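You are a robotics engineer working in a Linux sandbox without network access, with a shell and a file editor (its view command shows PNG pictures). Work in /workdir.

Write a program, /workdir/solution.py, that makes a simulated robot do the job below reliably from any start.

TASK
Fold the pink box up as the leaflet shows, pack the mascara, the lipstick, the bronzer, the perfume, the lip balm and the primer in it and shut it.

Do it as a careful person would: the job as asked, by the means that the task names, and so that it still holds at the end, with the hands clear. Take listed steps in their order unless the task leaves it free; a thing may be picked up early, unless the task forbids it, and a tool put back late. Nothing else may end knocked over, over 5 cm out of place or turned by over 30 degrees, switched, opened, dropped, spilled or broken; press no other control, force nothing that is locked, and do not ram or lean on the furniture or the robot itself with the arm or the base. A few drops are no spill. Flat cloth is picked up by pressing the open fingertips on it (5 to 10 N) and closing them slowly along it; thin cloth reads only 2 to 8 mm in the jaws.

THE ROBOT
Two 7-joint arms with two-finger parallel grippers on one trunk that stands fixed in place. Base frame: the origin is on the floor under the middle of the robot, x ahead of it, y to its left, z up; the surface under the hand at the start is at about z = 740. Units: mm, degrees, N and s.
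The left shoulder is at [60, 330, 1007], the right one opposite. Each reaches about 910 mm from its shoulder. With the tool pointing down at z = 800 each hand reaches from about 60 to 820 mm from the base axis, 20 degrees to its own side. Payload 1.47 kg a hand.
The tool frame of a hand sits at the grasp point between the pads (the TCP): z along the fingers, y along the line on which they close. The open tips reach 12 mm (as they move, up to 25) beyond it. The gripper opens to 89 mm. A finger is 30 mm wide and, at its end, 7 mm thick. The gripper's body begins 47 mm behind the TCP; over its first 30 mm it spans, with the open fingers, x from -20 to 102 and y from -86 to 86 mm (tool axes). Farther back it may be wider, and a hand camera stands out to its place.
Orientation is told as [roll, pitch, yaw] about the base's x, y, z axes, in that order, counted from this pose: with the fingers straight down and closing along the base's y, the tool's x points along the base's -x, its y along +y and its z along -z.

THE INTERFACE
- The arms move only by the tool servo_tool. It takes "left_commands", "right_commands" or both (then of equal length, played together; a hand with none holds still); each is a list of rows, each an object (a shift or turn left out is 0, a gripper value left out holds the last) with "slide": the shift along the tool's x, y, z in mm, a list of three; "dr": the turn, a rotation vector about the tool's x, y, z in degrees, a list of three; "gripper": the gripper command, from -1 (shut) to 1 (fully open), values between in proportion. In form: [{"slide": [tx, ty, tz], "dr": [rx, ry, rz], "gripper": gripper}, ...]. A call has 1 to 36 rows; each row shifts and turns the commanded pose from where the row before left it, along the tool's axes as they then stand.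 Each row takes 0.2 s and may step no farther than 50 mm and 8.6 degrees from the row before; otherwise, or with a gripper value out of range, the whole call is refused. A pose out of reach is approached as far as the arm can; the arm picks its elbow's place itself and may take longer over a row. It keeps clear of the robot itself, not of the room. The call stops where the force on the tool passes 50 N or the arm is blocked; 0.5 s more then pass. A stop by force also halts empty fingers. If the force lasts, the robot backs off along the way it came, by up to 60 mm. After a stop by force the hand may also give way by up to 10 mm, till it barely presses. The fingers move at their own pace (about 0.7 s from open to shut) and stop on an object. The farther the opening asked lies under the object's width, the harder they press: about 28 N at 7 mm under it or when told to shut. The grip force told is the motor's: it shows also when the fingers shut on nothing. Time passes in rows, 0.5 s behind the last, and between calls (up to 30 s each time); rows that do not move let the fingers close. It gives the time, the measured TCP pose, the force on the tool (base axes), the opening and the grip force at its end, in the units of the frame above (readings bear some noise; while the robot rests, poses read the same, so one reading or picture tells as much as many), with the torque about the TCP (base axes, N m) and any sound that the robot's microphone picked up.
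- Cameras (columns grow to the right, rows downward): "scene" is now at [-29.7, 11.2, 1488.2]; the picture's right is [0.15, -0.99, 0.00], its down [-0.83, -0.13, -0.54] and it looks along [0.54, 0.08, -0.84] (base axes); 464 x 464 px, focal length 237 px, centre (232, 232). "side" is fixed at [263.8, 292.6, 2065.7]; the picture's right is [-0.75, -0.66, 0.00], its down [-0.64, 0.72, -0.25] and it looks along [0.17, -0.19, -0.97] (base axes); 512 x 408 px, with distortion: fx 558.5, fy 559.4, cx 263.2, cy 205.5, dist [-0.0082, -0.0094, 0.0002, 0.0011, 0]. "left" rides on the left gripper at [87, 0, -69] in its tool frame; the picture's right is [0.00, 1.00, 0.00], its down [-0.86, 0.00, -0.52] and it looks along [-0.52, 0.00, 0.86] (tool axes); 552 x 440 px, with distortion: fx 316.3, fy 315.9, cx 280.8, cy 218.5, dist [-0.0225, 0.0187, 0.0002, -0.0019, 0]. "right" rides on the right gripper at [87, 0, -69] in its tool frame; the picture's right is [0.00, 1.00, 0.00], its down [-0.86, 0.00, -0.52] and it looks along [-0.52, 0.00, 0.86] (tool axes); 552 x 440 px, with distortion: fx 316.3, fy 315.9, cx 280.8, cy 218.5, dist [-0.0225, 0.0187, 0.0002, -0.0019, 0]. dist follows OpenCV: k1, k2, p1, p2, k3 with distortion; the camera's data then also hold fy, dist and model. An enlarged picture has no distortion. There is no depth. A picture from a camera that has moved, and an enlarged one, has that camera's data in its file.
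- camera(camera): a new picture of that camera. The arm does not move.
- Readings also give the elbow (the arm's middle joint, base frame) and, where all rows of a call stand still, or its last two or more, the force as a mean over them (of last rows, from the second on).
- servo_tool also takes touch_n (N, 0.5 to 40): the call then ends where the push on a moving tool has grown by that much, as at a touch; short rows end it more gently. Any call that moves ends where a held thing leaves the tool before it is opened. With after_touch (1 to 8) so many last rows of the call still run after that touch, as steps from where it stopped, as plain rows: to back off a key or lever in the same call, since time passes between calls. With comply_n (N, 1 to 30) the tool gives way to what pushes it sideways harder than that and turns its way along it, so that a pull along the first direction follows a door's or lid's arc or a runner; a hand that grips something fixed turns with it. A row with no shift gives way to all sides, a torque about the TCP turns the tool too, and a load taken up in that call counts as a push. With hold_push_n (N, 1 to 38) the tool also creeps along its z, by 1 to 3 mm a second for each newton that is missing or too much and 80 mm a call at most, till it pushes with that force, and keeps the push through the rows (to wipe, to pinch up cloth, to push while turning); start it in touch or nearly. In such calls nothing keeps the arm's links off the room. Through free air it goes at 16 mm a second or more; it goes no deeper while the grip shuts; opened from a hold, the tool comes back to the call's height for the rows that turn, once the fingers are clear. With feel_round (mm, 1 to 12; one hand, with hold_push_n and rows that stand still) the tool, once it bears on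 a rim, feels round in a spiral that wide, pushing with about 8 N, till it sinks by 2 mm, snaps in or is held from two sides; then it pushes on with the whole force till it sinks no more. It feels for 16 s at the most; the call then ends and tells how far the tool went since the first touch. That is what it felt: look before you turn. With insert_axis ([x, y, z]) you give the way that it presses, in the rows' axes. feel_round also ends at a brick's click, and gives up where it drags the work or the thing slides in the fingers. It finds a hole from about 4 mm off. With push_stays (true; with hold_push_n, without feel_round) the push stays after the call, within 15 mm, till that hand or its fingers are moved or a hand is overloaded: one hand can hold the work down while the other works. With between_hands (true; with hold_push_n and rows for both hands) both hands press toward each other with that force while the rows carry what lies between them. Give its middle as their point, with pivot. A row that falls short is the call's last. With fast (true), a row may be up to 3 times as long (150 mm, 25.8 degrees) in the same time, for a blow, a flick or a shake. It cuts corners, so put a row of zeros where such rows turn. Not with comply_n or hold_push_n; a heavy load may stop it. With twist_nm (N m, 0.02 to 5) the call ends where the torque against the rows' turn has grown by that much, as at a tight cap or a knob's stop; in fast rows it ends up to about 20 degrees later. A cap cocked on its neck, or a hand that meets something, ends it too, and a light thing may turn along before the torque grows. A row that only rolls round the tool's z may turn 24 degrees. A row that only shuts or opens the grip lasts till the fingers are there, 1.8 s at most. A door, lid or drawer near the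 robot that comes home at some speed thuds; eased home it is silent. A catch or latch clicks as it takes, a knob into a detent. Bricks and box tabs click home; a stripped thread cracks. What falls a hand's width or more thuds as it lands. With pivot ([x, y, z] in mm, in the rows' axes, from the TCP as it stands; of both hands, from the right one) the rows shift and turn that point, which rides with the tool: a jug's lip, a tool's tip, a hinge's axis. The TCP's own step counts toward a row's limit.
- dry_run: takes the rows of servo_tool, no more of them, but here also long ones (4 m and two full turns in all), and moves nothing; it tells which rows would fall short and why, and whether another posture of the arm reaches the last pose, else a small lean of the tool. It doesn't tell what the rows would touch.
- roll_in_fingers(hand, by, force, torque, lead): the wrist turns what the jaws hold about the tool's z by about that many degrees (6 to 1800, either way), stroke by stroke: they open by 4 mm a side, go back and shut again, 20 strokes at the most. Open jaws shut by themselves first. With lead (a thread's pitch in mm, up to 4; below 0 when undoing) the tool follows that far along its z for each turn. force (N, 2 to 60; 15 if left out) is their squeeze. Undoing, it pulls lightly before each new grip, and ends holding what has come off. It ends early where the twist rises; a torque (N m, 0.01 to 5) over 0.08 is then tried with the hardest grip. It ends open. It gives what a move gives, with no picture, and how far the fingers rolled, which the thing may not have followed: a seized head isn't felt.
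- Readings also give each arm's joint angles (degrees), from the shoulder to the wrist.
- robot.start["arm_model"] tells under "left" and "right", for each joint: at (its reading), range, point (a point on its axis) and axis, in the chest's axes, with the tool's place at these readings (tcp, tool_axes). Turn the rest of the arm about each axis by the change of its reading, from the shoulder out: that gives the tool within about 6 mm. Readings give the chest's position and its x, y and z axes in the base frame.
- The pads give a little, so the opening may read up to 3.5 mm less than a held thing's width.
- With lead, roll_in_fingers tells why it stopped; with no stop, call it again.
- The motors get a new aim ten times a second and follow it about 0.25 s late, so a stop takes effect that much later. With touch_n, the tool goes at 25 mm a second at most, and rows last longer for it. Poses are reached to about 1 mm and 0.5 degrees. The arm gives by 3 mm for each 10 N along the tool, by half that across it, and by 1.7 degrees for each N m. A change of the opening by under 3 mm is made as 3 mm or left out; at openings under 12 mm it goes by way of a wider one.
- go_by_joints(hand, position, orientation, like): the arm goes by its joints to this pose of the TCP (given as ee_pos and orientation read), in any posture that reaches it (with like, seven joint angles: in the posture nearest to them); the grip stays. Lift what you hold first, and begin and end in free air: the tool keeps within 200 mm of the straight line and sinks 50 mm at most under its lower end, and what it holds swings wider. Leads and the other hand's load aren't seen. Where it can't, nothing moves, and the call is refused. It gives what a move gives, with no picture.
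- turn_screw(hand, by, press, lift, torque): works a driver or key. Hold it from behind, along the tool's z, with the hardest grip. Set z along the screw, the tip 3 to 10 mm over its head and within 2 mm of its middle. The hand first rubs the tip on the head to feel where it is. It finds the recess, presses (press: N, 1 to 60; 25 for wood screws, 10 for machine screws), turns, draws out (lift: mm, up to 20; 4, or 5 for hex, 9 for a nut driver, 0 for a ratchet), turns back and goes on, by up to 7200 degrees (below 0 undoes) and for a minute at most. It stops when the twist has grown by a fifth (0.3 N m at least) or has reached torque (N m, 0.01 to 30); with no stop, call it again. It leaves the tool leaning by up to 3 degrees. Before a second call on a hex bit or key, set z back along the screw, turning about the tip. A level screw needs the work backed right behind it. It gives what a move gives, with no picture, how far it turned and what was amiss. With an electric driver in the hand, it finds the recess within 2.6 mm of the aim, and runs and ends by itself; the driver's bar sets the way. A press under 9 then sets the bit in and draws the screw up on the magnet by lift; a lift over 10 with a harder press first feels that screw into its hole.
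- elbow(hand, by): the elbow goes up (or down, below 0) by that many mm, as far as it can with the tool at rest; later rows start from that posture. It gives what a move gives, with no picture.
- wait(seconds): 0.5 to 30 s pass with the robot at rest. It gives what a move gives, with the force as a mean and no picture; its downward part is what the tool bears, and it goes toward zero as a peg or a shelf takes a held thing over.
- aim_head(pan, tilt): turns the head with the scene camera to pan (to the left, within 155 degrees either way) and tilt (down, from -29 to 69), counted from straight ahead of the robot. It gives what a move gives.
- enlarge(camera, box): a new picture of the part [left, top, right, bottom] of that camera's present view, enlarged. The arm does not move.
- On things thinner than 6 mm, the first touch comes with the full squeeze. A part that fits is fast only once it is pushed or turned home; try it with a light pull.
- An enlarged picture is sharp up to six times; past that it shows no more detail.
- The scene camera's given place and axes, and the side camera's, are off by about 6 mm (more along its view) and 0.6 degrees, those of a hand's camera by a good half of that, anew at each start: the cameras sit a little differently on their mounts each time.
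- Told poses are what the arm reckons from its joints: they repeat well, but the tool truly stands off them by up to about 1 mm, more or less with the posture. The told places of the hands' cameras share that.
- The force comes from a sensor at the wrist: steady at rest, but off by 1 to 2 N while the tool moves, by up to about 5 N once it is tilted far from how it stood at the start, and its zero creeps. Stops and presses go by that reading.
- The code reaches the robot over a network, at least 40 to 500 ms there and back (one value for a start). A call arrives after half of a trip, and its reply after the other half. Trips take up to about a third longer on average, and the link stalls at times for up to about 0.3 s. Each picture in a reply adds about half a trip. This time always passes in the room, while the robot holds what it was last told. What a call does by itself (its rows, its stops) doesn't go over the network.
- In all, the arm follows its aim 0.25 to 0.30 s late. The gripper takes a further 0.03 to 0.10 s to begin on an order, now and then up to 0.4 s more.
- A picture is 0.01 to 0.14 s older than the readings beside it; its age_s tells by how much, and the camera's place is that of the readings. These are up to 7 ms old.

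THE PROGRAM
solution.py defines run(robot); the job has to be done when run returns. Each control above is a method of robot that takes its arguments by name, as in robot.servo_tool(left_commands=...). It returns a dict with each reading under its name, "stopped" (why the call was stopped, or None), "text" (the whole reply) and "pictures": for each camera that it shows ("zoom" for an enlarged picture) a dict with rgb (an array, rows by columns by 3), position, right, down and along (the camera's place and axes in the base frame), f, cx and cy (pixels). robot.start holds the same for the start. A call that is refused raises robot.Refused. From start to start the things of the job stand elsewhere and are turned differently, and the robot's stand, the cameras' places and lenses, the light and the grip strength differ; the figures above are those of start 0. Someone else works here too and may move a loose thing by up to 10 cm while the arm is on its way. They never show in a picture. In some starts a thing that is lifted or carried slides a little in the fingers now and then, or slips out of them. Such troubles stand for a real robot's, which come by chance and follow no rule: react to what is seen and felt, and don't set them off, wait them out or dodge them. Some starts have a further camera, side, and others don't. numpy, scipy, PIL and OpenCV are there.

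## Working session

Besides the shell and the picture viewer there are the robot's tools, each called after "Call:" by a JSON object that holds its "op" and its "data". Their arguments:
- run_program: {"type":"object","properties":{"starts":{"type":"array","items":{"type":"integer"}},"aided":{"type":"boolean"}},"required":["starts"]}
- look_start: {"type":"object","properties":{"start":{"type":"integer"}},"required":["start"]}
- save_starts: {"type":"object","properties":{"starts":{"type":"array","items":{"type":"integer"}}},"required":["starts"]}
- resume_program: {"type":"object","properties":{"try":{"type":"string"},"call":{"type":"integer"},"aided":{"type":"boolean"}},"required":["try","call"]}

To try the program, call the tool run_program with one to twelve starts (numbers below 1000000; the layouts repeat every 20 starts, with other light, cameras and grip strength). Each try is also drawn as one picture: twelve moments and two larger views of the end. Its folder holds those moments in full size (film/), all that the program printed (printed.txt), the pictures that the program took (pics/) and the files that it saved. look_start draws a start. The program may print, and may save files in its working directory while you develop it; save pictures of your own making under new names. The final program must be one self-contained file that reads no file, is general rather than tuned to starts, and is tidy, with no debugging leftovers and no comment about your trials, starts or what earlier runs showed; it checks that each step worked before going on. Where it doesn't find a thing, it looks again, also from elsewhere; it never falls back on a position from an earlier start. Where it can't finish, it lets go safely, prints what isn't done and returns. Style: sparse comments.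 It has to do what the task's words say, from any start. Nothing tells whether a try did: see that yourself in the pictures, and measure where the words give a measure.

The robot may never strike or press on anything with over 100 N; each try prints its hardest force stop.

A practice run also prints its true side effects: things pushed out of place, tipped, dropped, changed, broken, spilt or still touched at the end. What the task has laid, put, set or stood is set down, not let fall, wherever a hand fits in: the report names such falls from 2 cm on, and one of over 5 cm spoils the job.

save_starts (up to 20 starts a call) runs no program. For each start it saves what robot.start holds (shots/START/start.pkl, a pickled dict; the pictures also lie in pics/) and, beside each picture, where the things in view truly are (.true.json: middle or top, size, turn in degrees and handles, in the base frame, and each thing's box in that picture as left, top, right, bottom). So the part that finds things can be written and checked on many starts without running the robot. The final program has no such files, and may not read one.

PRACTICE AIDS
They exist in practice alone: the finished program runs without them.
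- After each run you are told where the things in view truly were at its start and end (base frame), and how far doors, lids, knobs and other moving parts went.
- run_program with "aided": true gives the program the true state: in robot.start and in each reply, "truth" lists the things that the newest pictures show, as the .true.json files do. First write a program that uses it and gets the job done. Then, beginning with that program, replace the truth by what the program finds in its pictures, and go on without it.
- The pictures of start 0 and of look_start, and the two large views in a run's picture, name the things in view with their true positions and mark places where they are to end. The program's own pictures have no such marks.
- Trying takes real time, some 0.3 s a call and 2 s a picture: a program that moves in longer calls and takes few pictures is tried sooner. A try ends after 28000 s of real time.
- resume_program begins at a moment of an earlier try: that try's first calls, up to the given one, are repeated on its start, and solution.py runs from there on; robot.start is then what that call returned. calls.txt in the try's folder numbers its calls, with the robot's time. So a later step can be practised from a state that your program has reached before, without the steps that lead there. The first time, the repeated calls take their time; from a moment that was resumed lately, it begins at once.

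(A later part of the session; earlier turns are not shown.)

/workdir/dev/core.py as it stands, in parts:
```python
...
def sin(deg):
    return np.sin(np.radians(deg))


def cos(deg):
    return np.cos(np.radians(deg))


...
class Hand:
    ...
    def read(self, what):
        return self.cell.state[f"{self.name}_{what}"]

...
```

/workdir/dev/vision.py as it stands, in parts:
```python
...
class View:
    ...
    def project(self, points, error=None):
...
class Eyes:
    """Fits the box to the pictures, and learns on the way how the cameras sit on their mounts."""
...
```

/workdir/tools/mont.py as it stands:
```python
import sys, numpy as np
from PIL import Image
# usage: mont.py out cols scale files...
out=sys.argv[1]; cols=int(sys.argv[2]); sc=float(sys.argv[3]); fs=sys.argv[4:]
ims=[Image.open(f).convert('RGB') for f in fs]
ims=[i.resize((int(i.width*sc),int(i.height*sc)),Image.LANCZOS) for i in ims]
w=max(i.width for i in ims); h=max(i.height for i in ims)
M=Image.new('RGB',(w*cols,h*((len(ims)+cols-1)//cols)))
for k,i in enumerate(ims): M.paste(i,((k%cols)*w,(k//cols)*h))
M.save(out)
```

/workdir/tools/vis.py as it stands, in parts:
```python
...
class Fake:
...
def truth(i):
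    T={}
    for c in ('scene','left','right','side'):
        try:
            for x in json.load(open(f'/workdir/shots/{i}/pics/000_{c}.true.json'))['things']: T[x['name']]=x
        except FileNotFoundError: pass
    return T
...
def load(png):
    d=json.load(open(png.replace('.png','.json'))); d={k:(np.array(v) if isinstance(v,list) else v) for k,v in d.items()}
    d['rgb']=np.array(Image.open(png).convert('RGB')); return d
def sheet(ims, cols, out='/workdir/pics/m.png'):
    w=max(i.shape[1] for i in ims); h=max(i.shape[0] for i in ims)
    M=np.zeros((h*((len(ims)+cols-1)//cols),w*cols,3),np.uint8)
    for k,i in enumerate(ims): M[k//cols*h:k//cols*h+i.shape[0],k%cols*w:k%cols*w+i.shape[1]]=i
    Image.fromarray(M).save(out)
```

```bash
cd /workdir && cat dev/fold.py
```

```text
SAFE = 110.0
FACE, PAD = 15.5, 6.5


class Job:
    def __init__(self, robot):
        self.cell = Cell(robot)
        self.left, self.right = self.cell.left, self.cell.right
        self.box = None
        self.holder, self.anchor = None, None

    def travel(self, hand, goal, height=SAFE):
        """Up, across and down to the goal, with the fingertips over the given height on the way."""
        hand.sync()
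        def over(pose):
            return pose.shifted(UP * max(0.0, TABLE + height - pose.tip()[2]))
        way = [over(hand.aim)] * 2 if hand.aim.tip()[2] < TABLE + height - 1 else []
        way.append(over(goal))
        guard = goal.shifted(UP * max(0.0, TABLE + min(height, 65) - goal.tip()[2]))
        if hand.move(*way, way[-1], guard, guard):
            raise Failed(f"the {hand.name} hand met something on its way")
        hand.sync()
        if norm(hand.aim.p - guard.p) > 1.5:
            hand.move(guard, guard)
        hand.tare()
        if norm(guard.p - goal.p) > 0.5 and hand.move(goal, step=5.0, touch_n=5):
            show(self, hand, 'came down')
            raise Failed(f"the {hand.name} hand came down on something")

    def park(self, hand, height=SAFE):
        self.travel(hand, Pose((400, 420 if hand.sign > 0 else -200, TABLE + 160), hand.aim.yaw, width=hand.aim.width), height)

    def hold(self, hand, u, v, yaw, force=32.0, width=0.0, lean=(0, 0), level=CARD, height=SAFE):
        self.travel(hand, self.box.pose((u, v, level + 7), yaw, width, lean=lean), height)
        self.bear_down(hand, force)

    def hold_wall(self, hand, u, force=30.0):
        """Pinch the side wall upright and hold the bottom down beside it."""
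        s = hand.sign
        def astride(v, width):
            return self.box.pose((u, s * v, CARD + 7), s * 180, width)
        self.travel(hand, astride(114, 60))
        hand.move(astride(110, 44), astride(106, 28), astride(103, 16), *[astride(101, 0)] * 3)
        show(self, hand, 'pinched')
        self.bear_down(hand, force)

    def bear_down(self, hand, force):
        if not hand.press(-UP, 4.0, 14.0, 8.5, 3.3):
            raise Failed("there is nothing to hold down")
        self.holder, self.anchor = hand, hand.pose
        axis = hand.aim.axes.T @ -UP
        self.cell.play({hand: [hand.aim] * 4}, hold_push_n=force, push_stays=True, insert_axis=axis.tolist(), comply_n=2)
        self.follow()
        show(self, hand, 'hold')

    def follow(self):
        """The box slides on the table before it slides under the holding fingers."""
        if self.holder:
            now = self.holder.pose
            at = self.box.local(self.anchor.tip())
            self.box.yaw += now.yaw - self.anchor.yaw
            self.box.origin[:2] += (now.tip() - self.box.world(at))[:2]
            self.anchor = now

    def let_go(self):
        hand, self.holder = self.holder, None
        hand.sync()
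        if hand.read("grip_width") > 2:
            for _ in range(4):
                if hand.force[2] < 4:
                    break
                hand.shift(hand.force[2] / 3.5 * UP, step=3.0)
            hand.move(*[hand.aim.opened(26)] * 4)
        hand.move(hand.aim.shifted(12 * UP), hand.aim.shifted(18 * UP), hand.aim.shifted(30 * UP), step=6.0)

    def lean(self, hand, u, v):
        """The lean toward the robot that brings the place within the hand's reach."""
        far = norm(self.box.world((u, v))[:2] - vec(60, 330 * hand.sign))
        return vec(-max(0.0, far - 678) / 3.6, 0)

    def slide(self, way):
        """Drag the flat blank through the frames, with a hand on each side wall."""
        hands = (self.left, self.right)
        def on(frame, hand, z):
            return frame.pose((0, hand.sign * 120, z), hand.sign * 180)
        level = {}
        for hand in hands:
            self.travel(hand, on(self.box, hand, CARD + 7))
        for hand in hands:
            if not hand.press(-UP, 4.0, 14.0, 8.5, 3.3):
                raise Failed("the blank is not there")
            level[hand] = hand.pose.tip()[2] - TABLE - 3.5
        plan, last = {hand: [on(self.box, hand, level[hand])] * 3 for hand in hands}, self.box
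        for goal in way:
            n = int(1 + (norm(goal.origin - last.origin) + 2.2 * abs(goal.yaw - last.yaw)) // 9)
            for t in np.linspace(0, 1, n + 1)[1:]:
                for hand in hands:
                    plan[hand].append(on(last.toward(goal, t), hand, level[hand]))
            last = goal
        self.cell.play(plan)
        for hand in hands: show(self, hand, 'slid')
        self.cell.play({hand: [on(last, hand, z) for z in (3, 8, 30)] for hand in hands})
        self.box = last

    def raise_edge(self, hand, hinge, out, length, yaw, squeeze=12.0, lean=(0, 0)):
        """Raise a flat panel to 45 degrees by friction on its cut edge. Gives how the fingers' leading corner is placed from there on."""
        hinge, out = vec(*hinge, 0), vec(*out, 0)
        def corner(r, z, yaw=yaw):
            across = abs(out @ vec(cos(yaw), sin(yaw), 0))
            return self.box.pose(hinge + out * (r + FACE * across + PAD * np.sqrt(1 - across ** 2)) + z * UP, yaw, lean=lean)
        for attempt in range(4):
            self.follow()
            self.travel(hand, corner(length + 6, 7), SAFE if attempt == 0 else 60)
            hand.press(-UP, 2.0, 9.0, 7.0, 3.3)
            show(self, hand, 'table')
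            inward = -self.box.way(out)
            hand.shift(9 * inward, step=2.5)
            for _ in range(8):
                down = max(0.0, hand.force[2])
                missing = squeeze * (1 + 0.15 * attempt) + hand.force @ inward + 0.7 * down
                if missing < 1.5:
                    break
                hand.shift(min(4.0, missing / 2.2) * inward + np.clip((hand.force[2] - 3.0) / 5.0, -0.4, 1.0) * UP, step=2.0)
            self.follow()
            show(self, hand, 'edge')
            felt = (self.box.local(hand.pose.tip()) - hinge) @ out - FACE - length
            log('felt', felt)
            if abs(felt) < 7:
                give = hand.aim.p - corner(length + felt, 0).p
                hand.move(*[corner(felt + length * cos(a), length * sin(a)).shifted(give) for a in np.linspace(0, 45, 6 + int(length / 6))[1:]])
                show(self, hand, 'lifted')
                if norm(hand.force) > 1.8:
                    return lambda r, z, yaw=yaw, slack=0.0: corner(r + felt, z, yaw).shifted(give * slack)
            hand.shift(10 * UP - 10 * inward, step=5.0)
        raise Failed("a panel would not come up")

    def crease(self, hand, hinge, out, length, yaw, angle, squeeze=12.0, lean=(0, 0)):
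        """Raise a flat panel and bend it over to the angle, as it springs back by half."""
        corner = self.raise_edge(hand, hinge, out, length, yaw, squeeze, lean)
        def behind(a):
            r = np.interp(a, [50, 90, 135, 160], [length, length - 12, length - 12, length - 4])
            z = r * sin(a) + CARD / 2 * (1 - cos(a))
            return corner(r * cos(a) + CARD / 2 * sin(a), z, slack=np.interp(a, [50, 90], [1, 0]))
        hand.move(*[behind(a) for a in np.arange(50, min(angle, 150) + 1, 5)], step=8.0)
        show(self, hand, 'over'); peek(self, 'over', (*hinge, 10))
        for a in range(160, angle + 1, 10):
            hand.move(behind(a - 5), behind(a), step=8.0)
            show(self, hand, 'over %d' % a); peek(self, 'over', (*hinge, 10))
        hand.move(*[behind(a) for a in np.linspace(angle, 90, 7)[1:]], corner(length, length - 8), step=8.0)
        peek(self, 'free', (*hinge, 10))

    def fold_ear(self, s, end, angle=180):
        hand = self.left if s > 0 else self.right
        hinge = vec(end * 68.7, s * 104, 11)
        def finger(a, gap=0.0):
            along, normal = vec(end * cos(a), -s * sin(a), 0), vec(end * sin(a), s * cos(a), 0)
            size = max(FACE * abs(normal[1]) + PAD * abs(normal[0]), 8 * abs(normal[1]) + 13 * abs(normal[0]))
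            return self.box.pose(hinge + np.interp(a, [0, 90], [30, 36]) * along + (CARD / 2 + size + gap) * normal, s * 270)
        self.follow()
        self.travel(hand, finger(-10, 22), 75)
        hand.move(*[finger(a) for a in np.linspace(-10, angle, 20)], step=10.0)
        show(self, hand, 'ear'); peek(self, 'ear', hinge)
        hand.move(*[finger(a) for a in np.linspace(angle, 75, 7)[1:]], step=16.0)
        peek(self, 'ear free', hinge)

    def straighten(self, hand):
        s = hand.sign
        self.travel(hand, self.box.pose((0, s * 150, 22), s * 270), 75)
        hand.move(self.box.pose((0, s * 117.5, 22), s * 270), step=8.0)
        hand.move(self.box.pose((0, s * 140, 22), s * 270), step=8.0)

    def raise_front(self):
        hand = self.left
        corner = self.raise_edge(hand, (-72, -40), (-1, 0), 89.0, 180, 10.0)
        def lift(a):
            z = np.interp(a, [45, 65], [89, 74]) * sin(a) + CARD / 2 * (1 - cos(a))
            return corner(89 * cos(a) + CARD / 2, z, slack=np.interp(a, [45, 65], [1, 0]))
        hand.move(*[lift(a) for a in (50, 55, 60, 65)], step=8.0)
        show(self, hand, 'up'); peek(self, 'up', cam='left')
        hand.move(corner(60, 52), corner(85, 30), corner(100, 22), step=12.0)
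        peek(self, 'free', cam='left')

    def roll_front(self):
        """One finger rolls the strip over the ears while the other keeps the left side upright."""
        hand, width = self.left, 86.0
        def fingers(u, z, v_outer, z_outer):
            lean = np.degrees(np.arcsin((z - z_outer) / width))
            return self.box.pose((u, v_outer, z_outer), 180, width, -1, (0, lean))
        def stage(tag, way, hand=hand):
            hand.move(*[fingers(*q) for q in way], step=6.0); self.follow(); show(self, hand, tag, 1); peek(self, tag, cam=hand.name)
        self.follow()
        self.travel(hand, fingers(-188, 14, 128, 10), 60)
        stage('up', [(-163, 16, 128, 10), (-148, 38, 128, 20), (-128, 58, 128, 28), (-105, 69, 128, 32), (-80, 73, 126, 34)])
        stage('side', [(-74, 73, 112, 34), (-68, 72, 99, 33)])
        stage('55', [(-60, 70, 99, 32), (-50, 68, 99, 30)])
        stage('75', [(-40, 63, 99, 28), (-30, 55, 99, 25)])
        stage('95', [(-24, 47, 99, 22), (-21, 41, 99, 20)])
        if hand.force[2] > 22: return
        stage('120', [(-22, 34, 99, 18), (-24, 28, 99, 16)])
        if hand.force[2] > 22: return
        stage('150', [(-28, 21, 99, 14), (-33, 16, 99, 12)])
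        stage('170', [(-39, 12, 99, 11), (-45, 10, 99, 10)])
        stage('180', [(-50, 10, 99, 10)])
        stage('190', [(-55, 10, 99, 10)])

    def raise_back(self):
        """Lead the lid up by its flap, drawn taut so that the back wall bends and not the lid's own crease."""
        hand = self.left
        def pinch(a, taut=2.0, width=0.0):
            flap = np.clip(a + 46, 90, 126)
            r = 175.5 + taut
            return self.box.pose((71.5 + r * cos(a) + 6 * cos(flap), 50, CARD / 2 + r * sin(a) + 6 * sin(flap)), 270, width, lean=(90 - flap, 0))
        def astride(width):
            return self.box.pose((247 - min(8, width / 2), 50, 7.5), 270, width, -1)
        self.travel(hand, astride(50), 60)
        hand.move(astride(36), astride(24), astride(14), *[pinch(0, 0)] * 3)
        show(self, hand, 'pinched'); peek(self, 'pinched', (200, 0, 20), 50)
        for b in (15, 30, 45, 60, 75, 90):
            hand.move(*[pinch(a) for a in range(b - 12, b + 1, 3)])
            self.follow(); show(self, hand, 'arc %d' % b); peek(self, 'arc', (100, 0, 80), 60)
        hand.move(*[pinch(a, 0) for a in range(85, 40, -5)])
        show(self, hand, 'back')
        hand.move(*[pinch(45, 0, 26)] * 3)
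        hand.shift(45 * UP, step=12.0)
        peek(self, 'free', (100, 0, 80), 60)
```

```bash
cd /workdir && cat dev/e15.py dev/e13.py; cat tools/vis.py tools/res.sh tools/mk.sh tools/t5.py tools/t1.py
```

```text
ITEMS = {"mascara": (19, 90, 19, (36, 40)), "lipstick": (20, 90, 20, (36, -50)), "bronzer": (48, None, 18, (-18, -64)),
         "perfume": (42, 0, 26, (-18, -15)), "lip balm": (36, None, 20, (-18, 28)), "primer": (34, None, 24, (-18, 71))}
PITCH = 14.0
WORLD = Frame(0, 0, 0)

def pack(job, name, xy, yaw):
    width, across, height, slot = ITEMS[name]
    R = job.right
    psi = -150 + wrap(2 * ((yaw + across - 90 if across is not None else yaw) + 150)) / 2
    grasp = WORLD.pose((*xy, 8 + 7), psi, width, lean=(PITCH * cos(psi), PITCH * sin(psi)))
    job.travel(R, grasp.opened(width + 26), 85)
    R.move(*[grasp.opened(width - 9)] * 2)
    log(name, 'grip', R.read('grip_width'), R.read('gripper_force'))
    place = job.box.pose((*slot, CARD + 7), -90, width, lean=(0, -PITCH)).opened(width - 9)
    up = lambda p, z: p.shifted(UP * z)
    gate = job.box.pose((-5, -215, 70), -90, width, lean=(0, -PITCH)).opened(width - 9)
    log(R.move(up(R.aim, 55), up(R.aim, 55), gate, up(place, 60), up(place, 60), up(place, 55), step=25.0, carrying=True))
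    R.tare()
    log(R.move(up(place, -4), step=5.0, touch_n=3, carrying=True))
    log('down', job.box.local(R.pose.p) - job.box.local(place.p), R.force)
    R.move(*[R.aim.opened(width + 7)] * 2)
    R.move(up(R.aim, 20), up(R.aim, 65), up(R.aim, 65), step=15.0)
    R.move(gate.opened(width + 7))


def shut(job, robot):
    L, R = job.left, job.right
    def corner(u, z, yaw=180, lean=0):
        across = abs(cos(yaw))
        size = FACE * across + PAD * np.sqrt(1 - across ** 2)
        return job.box.pose((u + size * cos(lean), 10, z - size * sin(lean)), yaw, lean=(lean, 0))
    def on_lid(b, r):
        return vec(71.5 + r * cos(b) + 1.5 * sin(b), 44 + r * sin(b) - 1.5 * cos(b))
    def straddle(b, width=86.0, back=73.5):
        slope = 180 - b
        drop = (45.5 + 1.5 * sin(slope) - 37) * cos(slope) - (back - 72) * sin(slope)
        lean = slope + np.degrees(np.arcsin(drop / width))
        return job.box.pose((back, 10, 37), 270, width, 1, (lean, 0))
    def bumper(u):
        return job.box.pose((u - FACE * cos(28), 0, 11), 0, 80, lean=(-28, 0))
    job.travel(R, bumper(-95), 90)
    R.move(bumper(-75), step=6.0)
    job.travel(L, corner(245, 75), 190)
    L.tare()
    L.move(*[corner(*q) for q in ((220, 80), (190, 108), (171, 126), (131, 153), (101, 161), (71, 158), (46, 152))], step=10.0)
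    show(job, L, 'up'); peek(job, 'up', (20, 0, 60), 50)
    L.move(corner(*on_lid(115, 116)), corner(*on_lid(124, 114)), step=8.0)
    show(job, L, 'lid'); peek(job, 'lid', (20, 0, 60), 50)
    L.move(corner(*on_lid(135, 110)), corner(*on_lid(143, 104)), step=8.0)
    show(job, L, 'lid'); peek(job, 'lid', (20, 0, 60), 50)
    R.move(bumper(-90), bumper(-115).shifted(30 * UP).opened(0), step=12.0)
    L.move(corner(*on_lid(149, 101), 200, 5), corner(*on_lid(153, 97), 235, 10), corner(*on_lid(156, 92), 270, 20), step=8.0)
    show(job, L, 'spun'); peek(job, 'spun', (20, 0, 60), 50)
    front = on_lid(158, 84)
    def opening(width, lean):
        return job.box.pose((front[0], 10, front[1]), 270, width, -1, (lean, 0))
    L.move(*[opening(w, 20) for w in (10, 22, 34, 46, 58, 70, 80, 89, 89)])
    show(job, L, 'open', 1); peek(job, 'open', (20, 0, 60), 50)
    L.move(straddle(159, 89, 78), straddle(160, 86, 75), step=4.0)
    show(job, L, 'straddle', 1); peek(job, 'straddle', (0, 0, 40), 45, 'right')
    def horn(u, z, lean=22):
        return job.box.pose((u - FACE * cos(lean), -10, z - FACE * sin(lean)), 0, lean=(-lean, 0))
    def on_flap(b, flap, r=23, off=1.5):
        a = b + flap
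        return vec(71.5, 44) + 133 * vec(cos(b), sin(b)) + r * vec(cos(a), sin(a)) + off * vec(sin(a), -cos(a))
    def state(tag):
        back = job.box.local(L.pose.tip(1))
        c = job.box.local(R.pose.tip() + R.pose.axes @ vec(FACE, 0, 0) * -1)
        log(tag, 'back', back, 'corner', c, 'FL', L.force, 'FR', R.force)
        peek(job, tag, (0, 0, 40), 45, 'right')
    R.move(horn(-110, 95), horn(*on_flap(160, 46, 23, 12)), step=15.0)
    R.tare()
    for flap in (60, 80, 95):
        R.move(*[horn(*on_flap(160, f)) for f in (flap - 12, flap - 6, flap)], step=5.0)
        state('flap %d' % flap)
    for _ in range(3):
        back = job.box.local(L.pose.tip(1))[0]
        c = job.box.local(R.pose.tip() - FACE * R.pose.axes[:, 0])[0]
        miss = back - 73 - 59.5 - c
        if abs(miss) < 0.6: break
        R.shift(job.box.way((min(miss * 1.2, 6), 0)), step=3.0)
    state('in')
    for b in (163, 166, 169):
        job.cell.play({L: [straddle(b - 1.5, 86, 75), straddle(b, 86, 75)], R: [R.aim.shifted(-2.5 * UP), R.aim.shifted(-5 * UP)]})
        state('down %d' % b)
    L.move(straddle(172, 86, 75), step=3.0)
    state('172')
    R.move(R.aim.shifted(job.box.way((-12, 0, 4))), R.aim.shifted(job.box.way((-50, 0, 25))), step=6.0)
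    state('R off')
    for b in (176, 180, 183):
        L.move(straddle(b, 86, 76), step=3.0); state('lid %d' % b)
    L.shift(job.box.way((2, 0, 12)), step=3.0); L.shift(70 * UP)
    peek(job, 'free', (0, 0, 40), 45)
    for _ in range(3):
        robot.wait(seconds=15)
        peek(job, 'free', (0, 0, 40), 45)

def run(robot):
    job = resume(robot, Frame(393, 218, 1.8), None, 26, 0)
    at = {"mascara": (505, -78), "lipstick": (582, -86), "bronzer": (425, -30), "perfume": (558, -177), "lip balm": (460, -163), "primer": (398, -122)}
    for name in ITEMS:
        pack(job, name, at[name], -105)
    job.park(job.right)
    retruth(job)
    shut(job, robot)

def run(robot):
    job = resume(robot, Frame(455, 221, 0.7), 'left', 0, 0)
    L, R = job.left, job.right
    job.let_go()
    job.travel(L, job.box.pose((300, 150, 120), 180))
    job.box = Frame(450, 220, 0.7)
    job.travel(R, job.box.pose((0, -101, 25), -180, 30), 100)
    R.move(*[R.aim.opened(0)] * 3)
    R.shift(vec(-53, 0, 0), step=10.0)
    R.move(*[R.aim.opened(30)] * 3)
    job.box.origin[0] -= 53
    job.hold(R, 170, 0, 0, lean=(-20, -12), level=CARD + 5)
    retruth(job)
    job.crease(L, (247, 5), (1, 0), 33, 180, 95, squeeze=19, lean=job.lean(L, 300, 5))
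    job.let_go()
    job.travel(L, job.box.pose((310, 10, 60), 180), 60)
    job.hold(R, -15, -30, 0, lean=(-15, -20), level=CARD + 7)
    retruth(job)
    job.raise_back()
    job.let_go()
    job.park(R)
    retruth(job)
import sys, json, pickle, time, numpy as np, cv2
from PIL import Image
src=open('/workdir/dev/core.py').read()+open('/workdir/dev/vision.py').read()
exec(src)
np.set_printoptions(precision=1, suppress=True, linewidth=220)
class Fake:
    def __init__(s,start): s.start=start
def truth(i):
    T={}
    for c in ('scene','left','right','side'):
        try:
            for x in json.load(open(f'/workdir/shots/{i}/pics/000_{c}.true.json'))['things']: T[x['name']]=x
        except FileNotFoundError: pass
    return T
def true_yaw(T):
    b=T['pink box']; return b['yaw']+90
def draw(view, shape, edges=None, s=2):
    im=np.clip(view.rgb*170,0,255).astype(np.uint8); im=cv2.resize(im,None,fx=s,fy=s,interpolation=cv2.INTER_CUBIC)
    for _,o,R,t in faces(shape,view.eye):
        ring=o@R.T+t
        ring=(ring[:, None] + np.linspace(0, 1, 6, endpoint=False)[:, None] * (np.roll(ring, -1, 0) - ring)[:, None]).reshape(-1,3)
        if view.depth(ring).min()>20: cv2.polylines(im,[np.round(((view.project(ring)+.5)*s-.5)*16).astype(np.int32)],True,(0,0,255),1,cv2.LINE_AA,4)
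    if edges:
        m=view.misses(edges,unfold(shape),view.error)
        for q,e in zip(edges[2],m): cv2.circle(im,tuple(np.round((q+.5)*s-.5).astype(int)),2,(0,200,0) if abs(e)<1.5 else (255,0,0),-1)
    return im
def load(png):
    d=json.load(open(png.replace('.png','.json'))); d={k:(np.array(v) if isinstance(v,list) else v) for k,v in d.items()}
    d['rgb']=np.array(Image.open(png).convert('RGB')); return d
def sheet(ims, cols, out='/workdir/pics/m.png'):
    w=max(i.shape[1] for i in ims); h=max(i.shape[0] for i in ims)
    M=np.zeros((h*((len(ims)+cols-1)//cols),w*cols,3),np.uint8)
    for k,i in enumerate(ims): M[k//cols*h:k//cols*h+i.shape[0],k%cols*w:k%cols*w+i.shape[1]]=i
    Image.fromarray(M).save(out)
#!/bin/bash
cd /workdir; d=$(tools/last.sh); echo $d; cat $(find $d -name log.txt); grep -a -A12 Traceback $d/printed.txt
rm -f pics/m.png; f=$(ls $d/pics/*.png 2>/dev/null| grep -v 000_); [ -n "$f" ] && python3 tools/mont.py pics/m.png ${1:-4} ${2:-0.8} $f
#!/bin/bash
cd /workdir; cat dev/core.py dev/dbg.py $(ls dev/vision.py 2>/dev/null) dev/fold.py dev/$1.py > solution.py; python3 -m py_compile solution.py
exec(open('/workdir/tools/vis.py').read())
np.set_printoptions(precision=2)
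acc={}; ims=[]
for i in range(20):
    s=pickle.load(open(f'/workdir/shots/{i}/start.pkl','rb')); T=truth(i)
    E=Eyes(Fake(s)); b=T['pink box']
    f,sd,L=E.fit(E.first, vec(*b['centre'][:2],b['yaw']+90,*[0]*len(CREASES)), [0.01]*len(CREASES), learn=True)
    for v in E.first[1:]:
        for n,x in T.items():
            if 'pink' in n: continue
            F=Frame(*x['centre'][:2],x['yaw']); z=x['foot_top_z'][1]-740
            spots={n:[(a*x['size'][0],c*x['size'][1]) for a in np.linspace(-.25,.25,9) for c in np.linspace(-.25,.25,5)]}
            if n=='lipstick': spots={'lip+':[(a,c) for a in range(20,30) for c in (-4,0,4)],'lip-':[(-a,c) for a in range(20,30) for c in (-4,0,4)]}
            if 'board' in n: spots={n:[(a,c) for a in (-90,0,90) for c in (-115,115,-40,40)]}
            for m,pts in spots.items():
                q=v.project(np.array([F.world((*p,z)) for p in pts]))
                if v.shows(q).all():
                    c=np.median(sample(v.rgb,q),0); acc.setdefault(m,[]).append([*(c/c.sum()),c.mean()])
    v=E.first[2]
    w=T.get('small work board')
    if w and i<14:
        F=Frame(*w['centre'][:2],w['yaw'])
        g=grid((-130,-150),(130,150),0.8,0); P=F.origin+g@spin(F.yaw).T+[0,0,28]
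        ims.append(np.clip(sample(v.rgb,v.project(P))*170,0,255).astype(np.uint8))
for k,a in acc.items():
    a=np.array(a); print(k,len(a),np.percentile(a,[5,50,95],axis=0).T.round(2).tolist())
sheet(ims[:10],5)
exec(open('/workdir/tools/vis.py').read())
res={}
for i in range(20):
    s=pickle.load(open(f'/workdir/shots/{i}/start.pkl','rb')); T=truth(i)
    t0=time.time()
    E=Eyes(Fake(s))
    sh=E.search(E.first, vec(490,150,0,*[0]*len(CREASES)), 200, range(-60,61,4))
    t1=time.time()
    f,sd,L=E.fit(E.first, sh, [0.01]*len(CREASES), learn=True)
    b=T['pink box']
    print(i, 'search',sh[:3]-[*b['centre'][:2],b['yaw']+90], 'fit',f[:3]-[*b['centre'][:2],b['yaw']+90], sd[:3], L, E.errors, '%.1f %.1f'%(t1-t0,time.time()-t1))
    for v,e,_ in E.seen:
        if v.name=='left':
            m=v.misses(e,unfold(f),v.error)
            for n,l,x in zip(e[0],e[1],m): res.setdefault((n,round(l[0],1),round(l[1],1)),[]).append(x)
            if i in (0,12): sheet([draw(v,f,e,3)],1,f'/workdir/pics/v{i}.png')
pickle.dump(res,open('/workdir/pics/res.pkl','wb'))
```

```bash
cd /workdir && cat dev/e9.py dev/e10.py dev/e11.py dev/e12.py; cat shots/0/pics/*scene.true.json | head -c 3500; ls shots/0/pics
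```

```text
ITEMS = {"mascara": (19, 90, 19, (36, 40)), "lipstick": (20, 90, 20, (36, -50)), "bronzer": (48, None, 18, (-18, -64)),
         "perfume": (42, 0, 26, (-18, -15)), "lip balm": (36, None, 20, (-18, 28)), "primer": (34, None, 24, (-18, 71))}
PITCH = 14.0
WORLD = Frame(0, 0, 0)

def pack(job, name, xy, yaw):
    width, across, height, slot = ITEMS[name]
    R = job.right
    psi = -150 + wrap(2 * ((yaw + across - 90 if across is not None else yaw) + 150)) / 2
    grasp = WORLD.pose((*xy, 8 + 7), psi, width, lean=(PITCH * cos(psi), PITCH * sin(psi)))
    job.travel(R, grasp.opened(width + 26), 85)
    R.move(*[grasp.opened(width - 9)] * 2)
    log(name, 'grip', R.read('grip_width'), R.read('gripper_force'))
    place = job.box.pose((*slot, CARD + 7), -90, width, lean=(0, -PITCH)).opened(width - 9)
    up = lambda p, z: p.shifted(UP * z)
    gate = job.box.pose((-5, -215, 70), -90, width, lean=(0, -PITCH)).opened(width - 9)
    log(R.move(up(R.aim, 55), up(R.aim, 55), gate, up(place, 60), up(place, 60), up(place, 55), step=25.0, carrying=True))
    R.tare()
    log(R.move(up(place, -4), step=5.0, touch_n=3, carrying=True))
    log('down', job.box.local(R.pose.p) - job.box.local(place.p), R.force)
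    R.move(*[R.aim.opened(width + 7)] * 2)
    R.move(up(R.aim, 20), up(R.aim, 65), up(R.aim, 65), step=15.0)
    R.move(gate.opened(width + 7))

def run(robot):
    job = resume(robot, Frame(451, 223, 3), 'right', 0, 0)
    L, R = job.left, job.right
    job.let_go()
    job.travel(L, Pose((500, 480, 950), 180), 200)
    job.travel(R, job.box.pose((0, -101, 25), -180, 30), 100)
    R.move(*[R.aim.opened(0)] * 3)
    R.shift(vec(-51, 0, 0), step=10.0)
    R.move(*[R.aim.opened(30)] * 3)
    job.park(R)
    retruth(job)
    at = {"mascara": (505, -78), "lipstick": (582, -86), "bronzer": (425, -30), "perfume": (558, -177), "lip balm": (460, -163), "primer": (398, -122)}
    for name in ITEMS:
        pack(job, name, at[name], -105)
    job.park(R)
    retruth(job)
    peek(job, 'packed', (0, 0, 20), 45)

def run(robot):
    job = resume(robot, Frame(399, 223, 2.9), None, 0, 41)
    L, R = job.left, job.right
    def corner(r, z, lean=0):
        return job.box.pose((71.5 + r + FACE, 40, z + 6.5 * sin(lean)), 180, lean=(0, lean))
    def lid(b, along=118):
        return corner(along * cos(b) + 1.5 * sin(b), 44 + along * sin(b) - 1.5 * cos(b), 10)
    job.travel(R, job.box.pose((-73, -52, 54), 0, lean=(-20, -10)), 90)
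    R.press(-UP, 10, 14, 5, 3.3)
    job.holder, job.anchor = R, R.pose
    show(job, R, 'horn'); retruth(job); show(job, R, 'horn')
    job.travel(L, corner(140, 100), 190)
    L.tare()
    L.move(corner(118, 108), corner(100, 126), corner(60, 153), corner(30, 161), corner(0, 158), corner(-25, 152, 5), step=10.0)
    show(job, L, 'up'); peek(job, 'up', (20, 0, 60), 50)
    for b in (115, 130, 145, 158, 164, 168, 172):
        L.move(lid(b), step=8.0); show(job, L, 'lid %d' % b); show(job, R, ''); peek(job, 'lid', (0, 0, 40), 45, 'right')
        if norm(L.force) > 12: return
    R.sync()
    R.move(R.aim.shifted(job.box.way((-3, 0, 8))), R.aim.shifted(job.box.way((-40, -30, 25))), step=8.0)
    for b in (175, 178, 180, 181, 182, 183):
        L.move(lid(b), step=3.0); show(job, L, 'lid %d' % b); peek(job, 'lid', (0, 0, 40), 45, 'right')
        if norm(L.force) > 25: break
    L.shift(40 * UP, step=4.0)
    peek(job, 'free', (0, 0, 40), 45)
    robot.wait(seconds=10)
    peek(job, 'free', (0, 0, 40), 45)

def run(robot):
    job = resume(robot, Frame(400, 224, 2.9), None, 0, 0)
    L, R = job.left, job.right
    L.zero = np.array(L.read('wrist_force')) - (0, 0, 2.3)
    job.park(R)
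    for i in range(8):
        L.shift(-2.5 * UP); show(job, L, 'down'); peek(job, 'lid', (0, 0, 40), 45)
        if norm(L.force) > 22: break
    L.shift(25 * UP, step=3.0)
    peek(job, 'free', (0, 0, 40), 45)
    L.shift(80 * UP, step=4.0)
    peek(job, 'free', (0, 0, 40), 45)

def run(robot):
    job = resume(robot, Frame(455, 221, 0.7), 'left', 0, 0)
    L, R = job.left, job.right
    job.let_go()
    job.travel(L, job.box.pose((200, 200, 120), 180))
    retruth(job)
    job.travel(R, job.box.pose((0, -101, 25), -180, 30), 100)
    R.move(*[R.aim.opened(0)] * 3)
    R.shift(vec(-53, 0, 0), step=10.0)
    R.move(*[R.aim.opened(30)] * 3)
    job.box.origin[0] -= 53
    job.hold(R, 190, -30, -180, lean=(-12, -20), level=CARD + 2)
    retruth(job)
    job.crease(L, (247, 30), (1, 0), 33, 180, 95, lean=job.lean(L, 300, 30) + (0, 10))
    job.let_go()
    job.travel(L, job.box.pose((300, 40, 60), 180), 60)
    job.hold(R, -20, -30, 0, lean=(-22, -8), level=CARD + 7)
    retruth(job)
    def corner(r, z):
        return job.box.pose((71.5 + r + FACE, 10, z), 180)
    job.travel(L, corner(205, 4), 60)
    L.move(corner(180, 4), step=5); show(job, L, 'flap')
    L.press(job.box.way((-1, 0)), 11, 12); show(job, L, 'squeezed'); peek(job, 'squeezed', (200, 0, 20), 50)
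    give = L.aim.p - corner(177, 0).p; give[2] = 0
    def at(a):
        r = np.interp(a, [45, 60, 75, 90, 105, 120, 130], [177, 175, 170, 160, 152, 148, 146])
        return corner(r * cos(a), r * sin(a) + np.interp(a, [0, 45], [4, 0])).shifted(give * np.interp(a, [45, 65], [1, 0]))
    for a in (15, 30, 45, 60, 75, 90, 103):
        L.move(at(a - 12), at(a - 9), at(a - 6), at(a - 3), at(a), step=10.0); job.follow(); show(job, L, 'arc %d' % a); peek(job, 'arc', (100, 0, 80), 60)
    L.move(*[at(b).shifted(job.box.way((8, 0, 0))) for b in range(a, 54, -10)], corner(160, 130), step=15.0)
    peek(job, 'free', (80, 0, 80), 60)
    job.let_go()
    job.park(R)
    retruth(job)
{"time_s": 0.0, "things": [{"name": "pink box", "centre": [430.0, 180.0, 741.0], "size": [203.0, 143.0, 3.0], "yaw": -91.0, "tilt": 0, "foot_top_z": [740.0, 743.0], "box": [174, 215, 236, 254]}, {"name": "mascara", "centre": [505.0, -78.0, 757.0], "size": [96.0, 19.0, 19.0], "yaw": -105.0, "tilt": 0, "foot_top_z": [748.0, 767.0], "box": [263, 217, 290, 232]}, {"name": "pink box inside", "top": [431.0, 180.0, 743.0], "size": [176.0, 106.0], "yaw": -91.0}, {"name": "lipstick", "centre": [582.0, -86.0, 758.0], "size": [72.0, 20.0, 20.0], "yaw": -105.0, "tilt": 0, "foot_top_z": [748.0, 768.0], "box": [270, 203, 289, 215]}, {"name": "bronzer", "centre": [425.0, -30.0, 757.0], "size": [48.0, 48.0, 18.0], "yaw": -105.0, "tilt": 0, "foot_top_z": [748.0, 766.0], "box": [255, 234, 269, 247]}, {"name": "perfume", "centre": [558.0, -177.0, 761.0], "size": [42.0, 34.0, 26.0], "yaw": -105.0, "tilt": 0, "foot_top_z": [748.0, 774.0], "box": [296, 209, 310, 223]}, {"name": "lip balm", "centre": [460.0, -163.0, 758.0], "size": [36.0, 36.0, 20.0], "yaw": -105.0, "tilt": 0, "foot_top_z": [748.0, 768.0], "box": [294, 232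, 305, 243]}, {"name": "primer", "centre": [398.0, -122.0, 760.0], "size": [34.0, 34.0, 24.0], "yaw": -105.0, "tilt": 0, "foot_top_z": [748.0, 772.0], "box": [282, 244, 293, 256]}, {"name": "pink box right side", "centre": [428.0, 57.0, 741.0], "moves": "turns", "axis": [-1.0, 0.01, 0.0], "pivot": [429.0, 79.0, 741.0], "now": 0.0, "shut_open": [90.0, 0.0], "box": [229, 223, 246, 256]}, {"name": "pink box back wall", "centre": [523.0, 179.0, 741.0], "moves": "turns", "axis": [-0.01, -1.0, 0.0], "pivot": [501.0, 179.0, 741.0], "now": -0.0, "shut_open": [90.0, 0.0], "box": [185, 207, 237, 222]}, {"name": "pink box right back ear", "centre": [521.0, 56.0, 741.0], "handles": [[539.0, 60.0, 741.0]], "moves": "turns", "axis": [-0.01, -1.0, 0.0], "pivot": [497.0, 56.0, 741.0], "now": 0.0, "shut_open": [90.0, 0.0], "box": [236, 213, 247, 224]}, {"name": "pink box front wall", "centre": [336.0, 181.0, 741.0], "moves": "turns", "axis": [0.01, 1.0, 0.0], "pivot": [358.0, 181.0, 741.0], "now": -0.0, "shut_open": [90.0, 0.0], "box": [170, 246, 229, 266]}, {"name": "pink box right front ear", "centre": [333.0, 58.0, 741.0], "handles": [[312.0, 62.0, 741.0]], "moves": "turns", "axis": [0.01, 1.0, 0.0], "pivot": [360.0, 57.0, 741.0], "now": 0.0, "shut_open": [90.0, 0.0], "box": [227, 254, 240, 270]}, {"name": "pink box wall top", "centre": [311.0, 181.0, 741.0], "moves": "turns", "axis": [0.01, 1.0, 0.0], "pivot": [315.0, 181.0, 741.0], "now": -0.0, "shut_open": [90.0, 0.0], "box": [170, 257, 226, 268]}, {"name": "small work board", "centre": [486.0, -104.0, 744.0], "size": [200.0, 250.0, 8.0], "yaw": -105.0, "tilt": 0, "foot_top_z": [740.0, 748.0], "box": [246, 200, 316, 268]}, {"name": "pink box inner wall", "centre": [287.0, 181.0, 741.0], "handles": [[274.0, 182.0, 741.0]], "moves":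 "turns", "axis": [0.01, 1.0, 0.0], "pivot": [308.0, 181.0, 741.0], "now": -0.0, "shut_open": [90.0, 0.0], "box": [167, 258, 225, 278]}]}000_left.json
000_left.png
000_left.true.json
000_right.json
000_right.png
000_right.true.json
000_scene.json
000_scene.png
000_scene.true.json
000_side.json
000_side.png
000_side.true.json
```

```bash
cd /workdir && python3 tools/mont.py pics/m.png 2 1.0 start0/pics/000_scene.png start0/pics/000_left.png start0/pics/000_right.png start0/pics/000_side.png; ls runs | tail -30 | tr '\n' ' '; ls runs/059_start0; python3 - <<'E'
import json,numpy as np
for i in range(20):
    T={}
    for c in ('scene','left','right','side'):
        try:
            for x in json.load(open(f'/workdir/shots/{i}/pics/000_{c}.true.json'))['things']: T[x['name']]=x
        except FileNotFoundError: pass
    b=T['pink box']; w=T.get('small work board')
    others=[n for n in T if 'pink' not in n and n not in ('mascara','lipstick','bronzer','perfume','lip balm','primer','small work board')]
    s=f"{i} box {b['centre'][:2]} {b['yaw']+90:.0f} board {w['centre'][:2]} {w['yaw']:.0f} | "
    a=np.radians(w['yaw']); R=np.array([[np.cos(a),np.sin(a)],[-np.sin(a),np.cos(a)]])
    for n in ('mascara','lipstick','bronzer','perfume','lip balm','primer'):
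        if n in T: s+=f"{(R@(np.array(T[n]['centre'][:2])-w['centre'][:2])).round().astype(int).tolist()}{T[n]['yaw']-w['yaw']:.0f} "
    print(s, others)
E
```

```text
032_start12 032_start19 032_start4 033_start0 034_start0 035_start0 036_start0 037_start0 038_start0 039_start0 040_start0 041_start0 042_start0 043_start0 044_start0 045_start0 046_start0 047_start0 048_start0 049_start0 050_start0 051_start0 052_start0 053_start0 054_start0 055_start0 056_start0 057_start0 058_start0 059_start0 calls.txt
film
film.png
log.txt
pics
printed.txt
solution.py
0 box [430.0, 180.0] -1 board [486.0, -104.0] -105 | [-30, 12]0 [-42, 88]0 [-56, -78]0 [52, 88]0 [64, -10]0 [40, -80]0  []
1 box [435.0, 164.0] -2 board [484.0, -91.0] -90 | [-29, 13]0 [-41, 89]0 [-56, -77]0 [53, 88]0 [64, -10]0 [40, -80]0  []
2 box [483.0, 103.0] -3 board [544.0, -150.0] -87 | [-30, 13]0 [-41, 88]0 [-56, -77]0 [53, 88]0 [64, -10]0 [40, -80]0  []Traceback (most recent call last):
  File "<stdin>", line 10, in <module>
TypeError: 'NoneType' object is not subscriptable
```

View /workdir/pics/m.png

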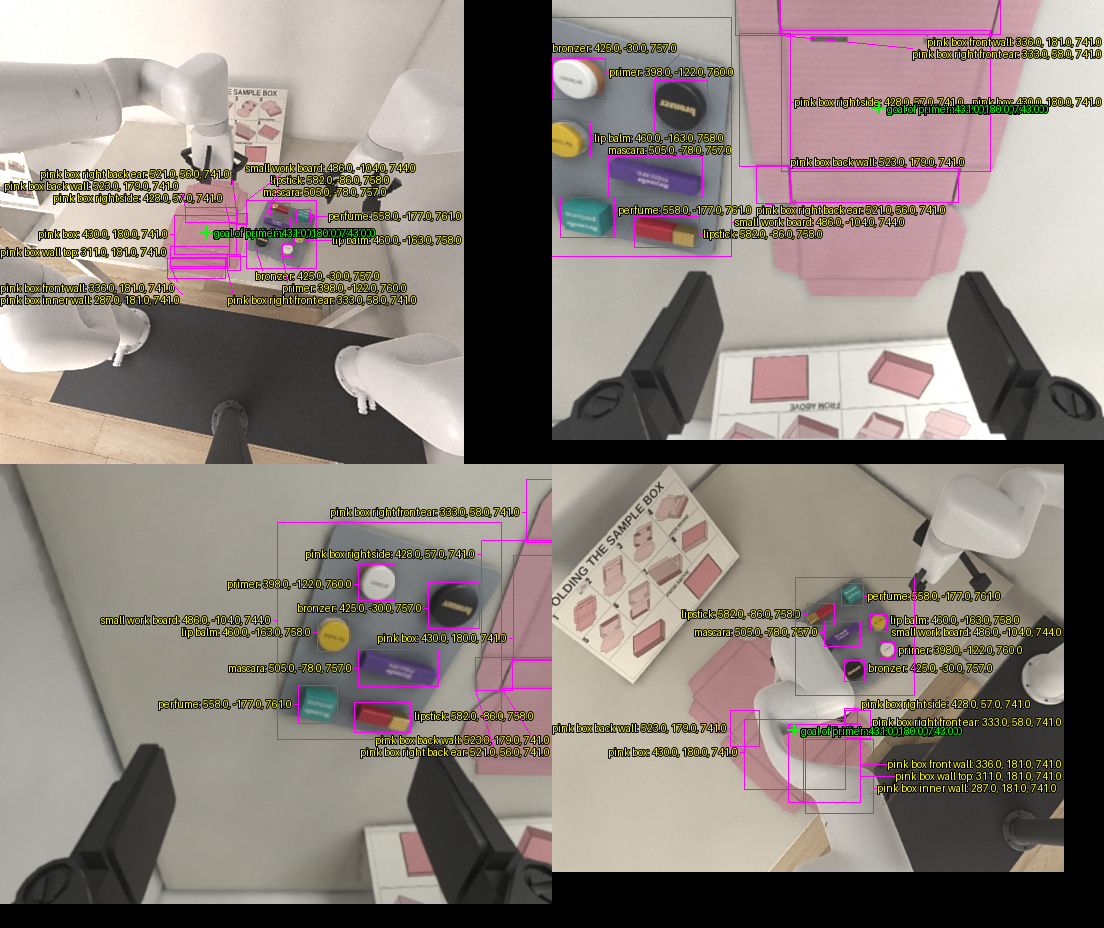

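```bash
cd /workdir && cat > tools/t6.py <<'E'
exec(open('/workdir/tools/vis.py').read())
ims=[]
for i in (0,2,5,7,9,11):
    s=pickle.load(open(f'/workdir/shots/{i}/start.pkl','rb')); T=truth(i)
    E=Eyes(Fake(s)); v=E.first[2]
    w=T.get('small work board')
    if not w: continue
    q=v.project(np.array([*w['centre'][:2],760.]))
    im=np.clip(np.asarray(v.data['rgb'],np.float32)/v.white*170,0,255).astype(np.uint8)
    M=np.array([[2.2,0,270-2.2*q[0]],[0,2.2,250-2.2*q[1]]])
    ims.append(cv2.warpAffine(im,M,(540,500),flags=cv2.INTER_CUBIC))
sheet(ims,3)
E
python3 tools/t6.py; tail -5 runs/059_start0/calls.txt; ls -la --time-style=full-iso runs/032_start*/printed.txt runs/031*/printed.txt; for d in runs/032_*; do tail -1 $d/calls.txt; done
```

```text
401 655.8 s enlarge
402 671.4 s wait
403 671.4 s enlarge
404 687.0 s wait
405 687.0 s enlarge
-rw-r--r-- 1 agent agent 767 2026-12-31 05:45:43.079876463 +0000 runs/031_start0/printed.txt
-rw-r--r-- 1 agent agent   0 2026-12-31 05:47:33.839497389 +0000 runs/032_start12/printed.txt
-rw-r--r-- 1 agent agent   0 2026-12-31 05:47:33.264763473 +0000 runs/032_start19/printed.txt
-rw-r--r-- 1 agent agent   0 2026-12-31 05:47:33.123880485 +0000 runs/032_start4/printed.txt
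56 117.0 s enlarge
55 108.2 s enlarge
57 130.8 s enlarge
```

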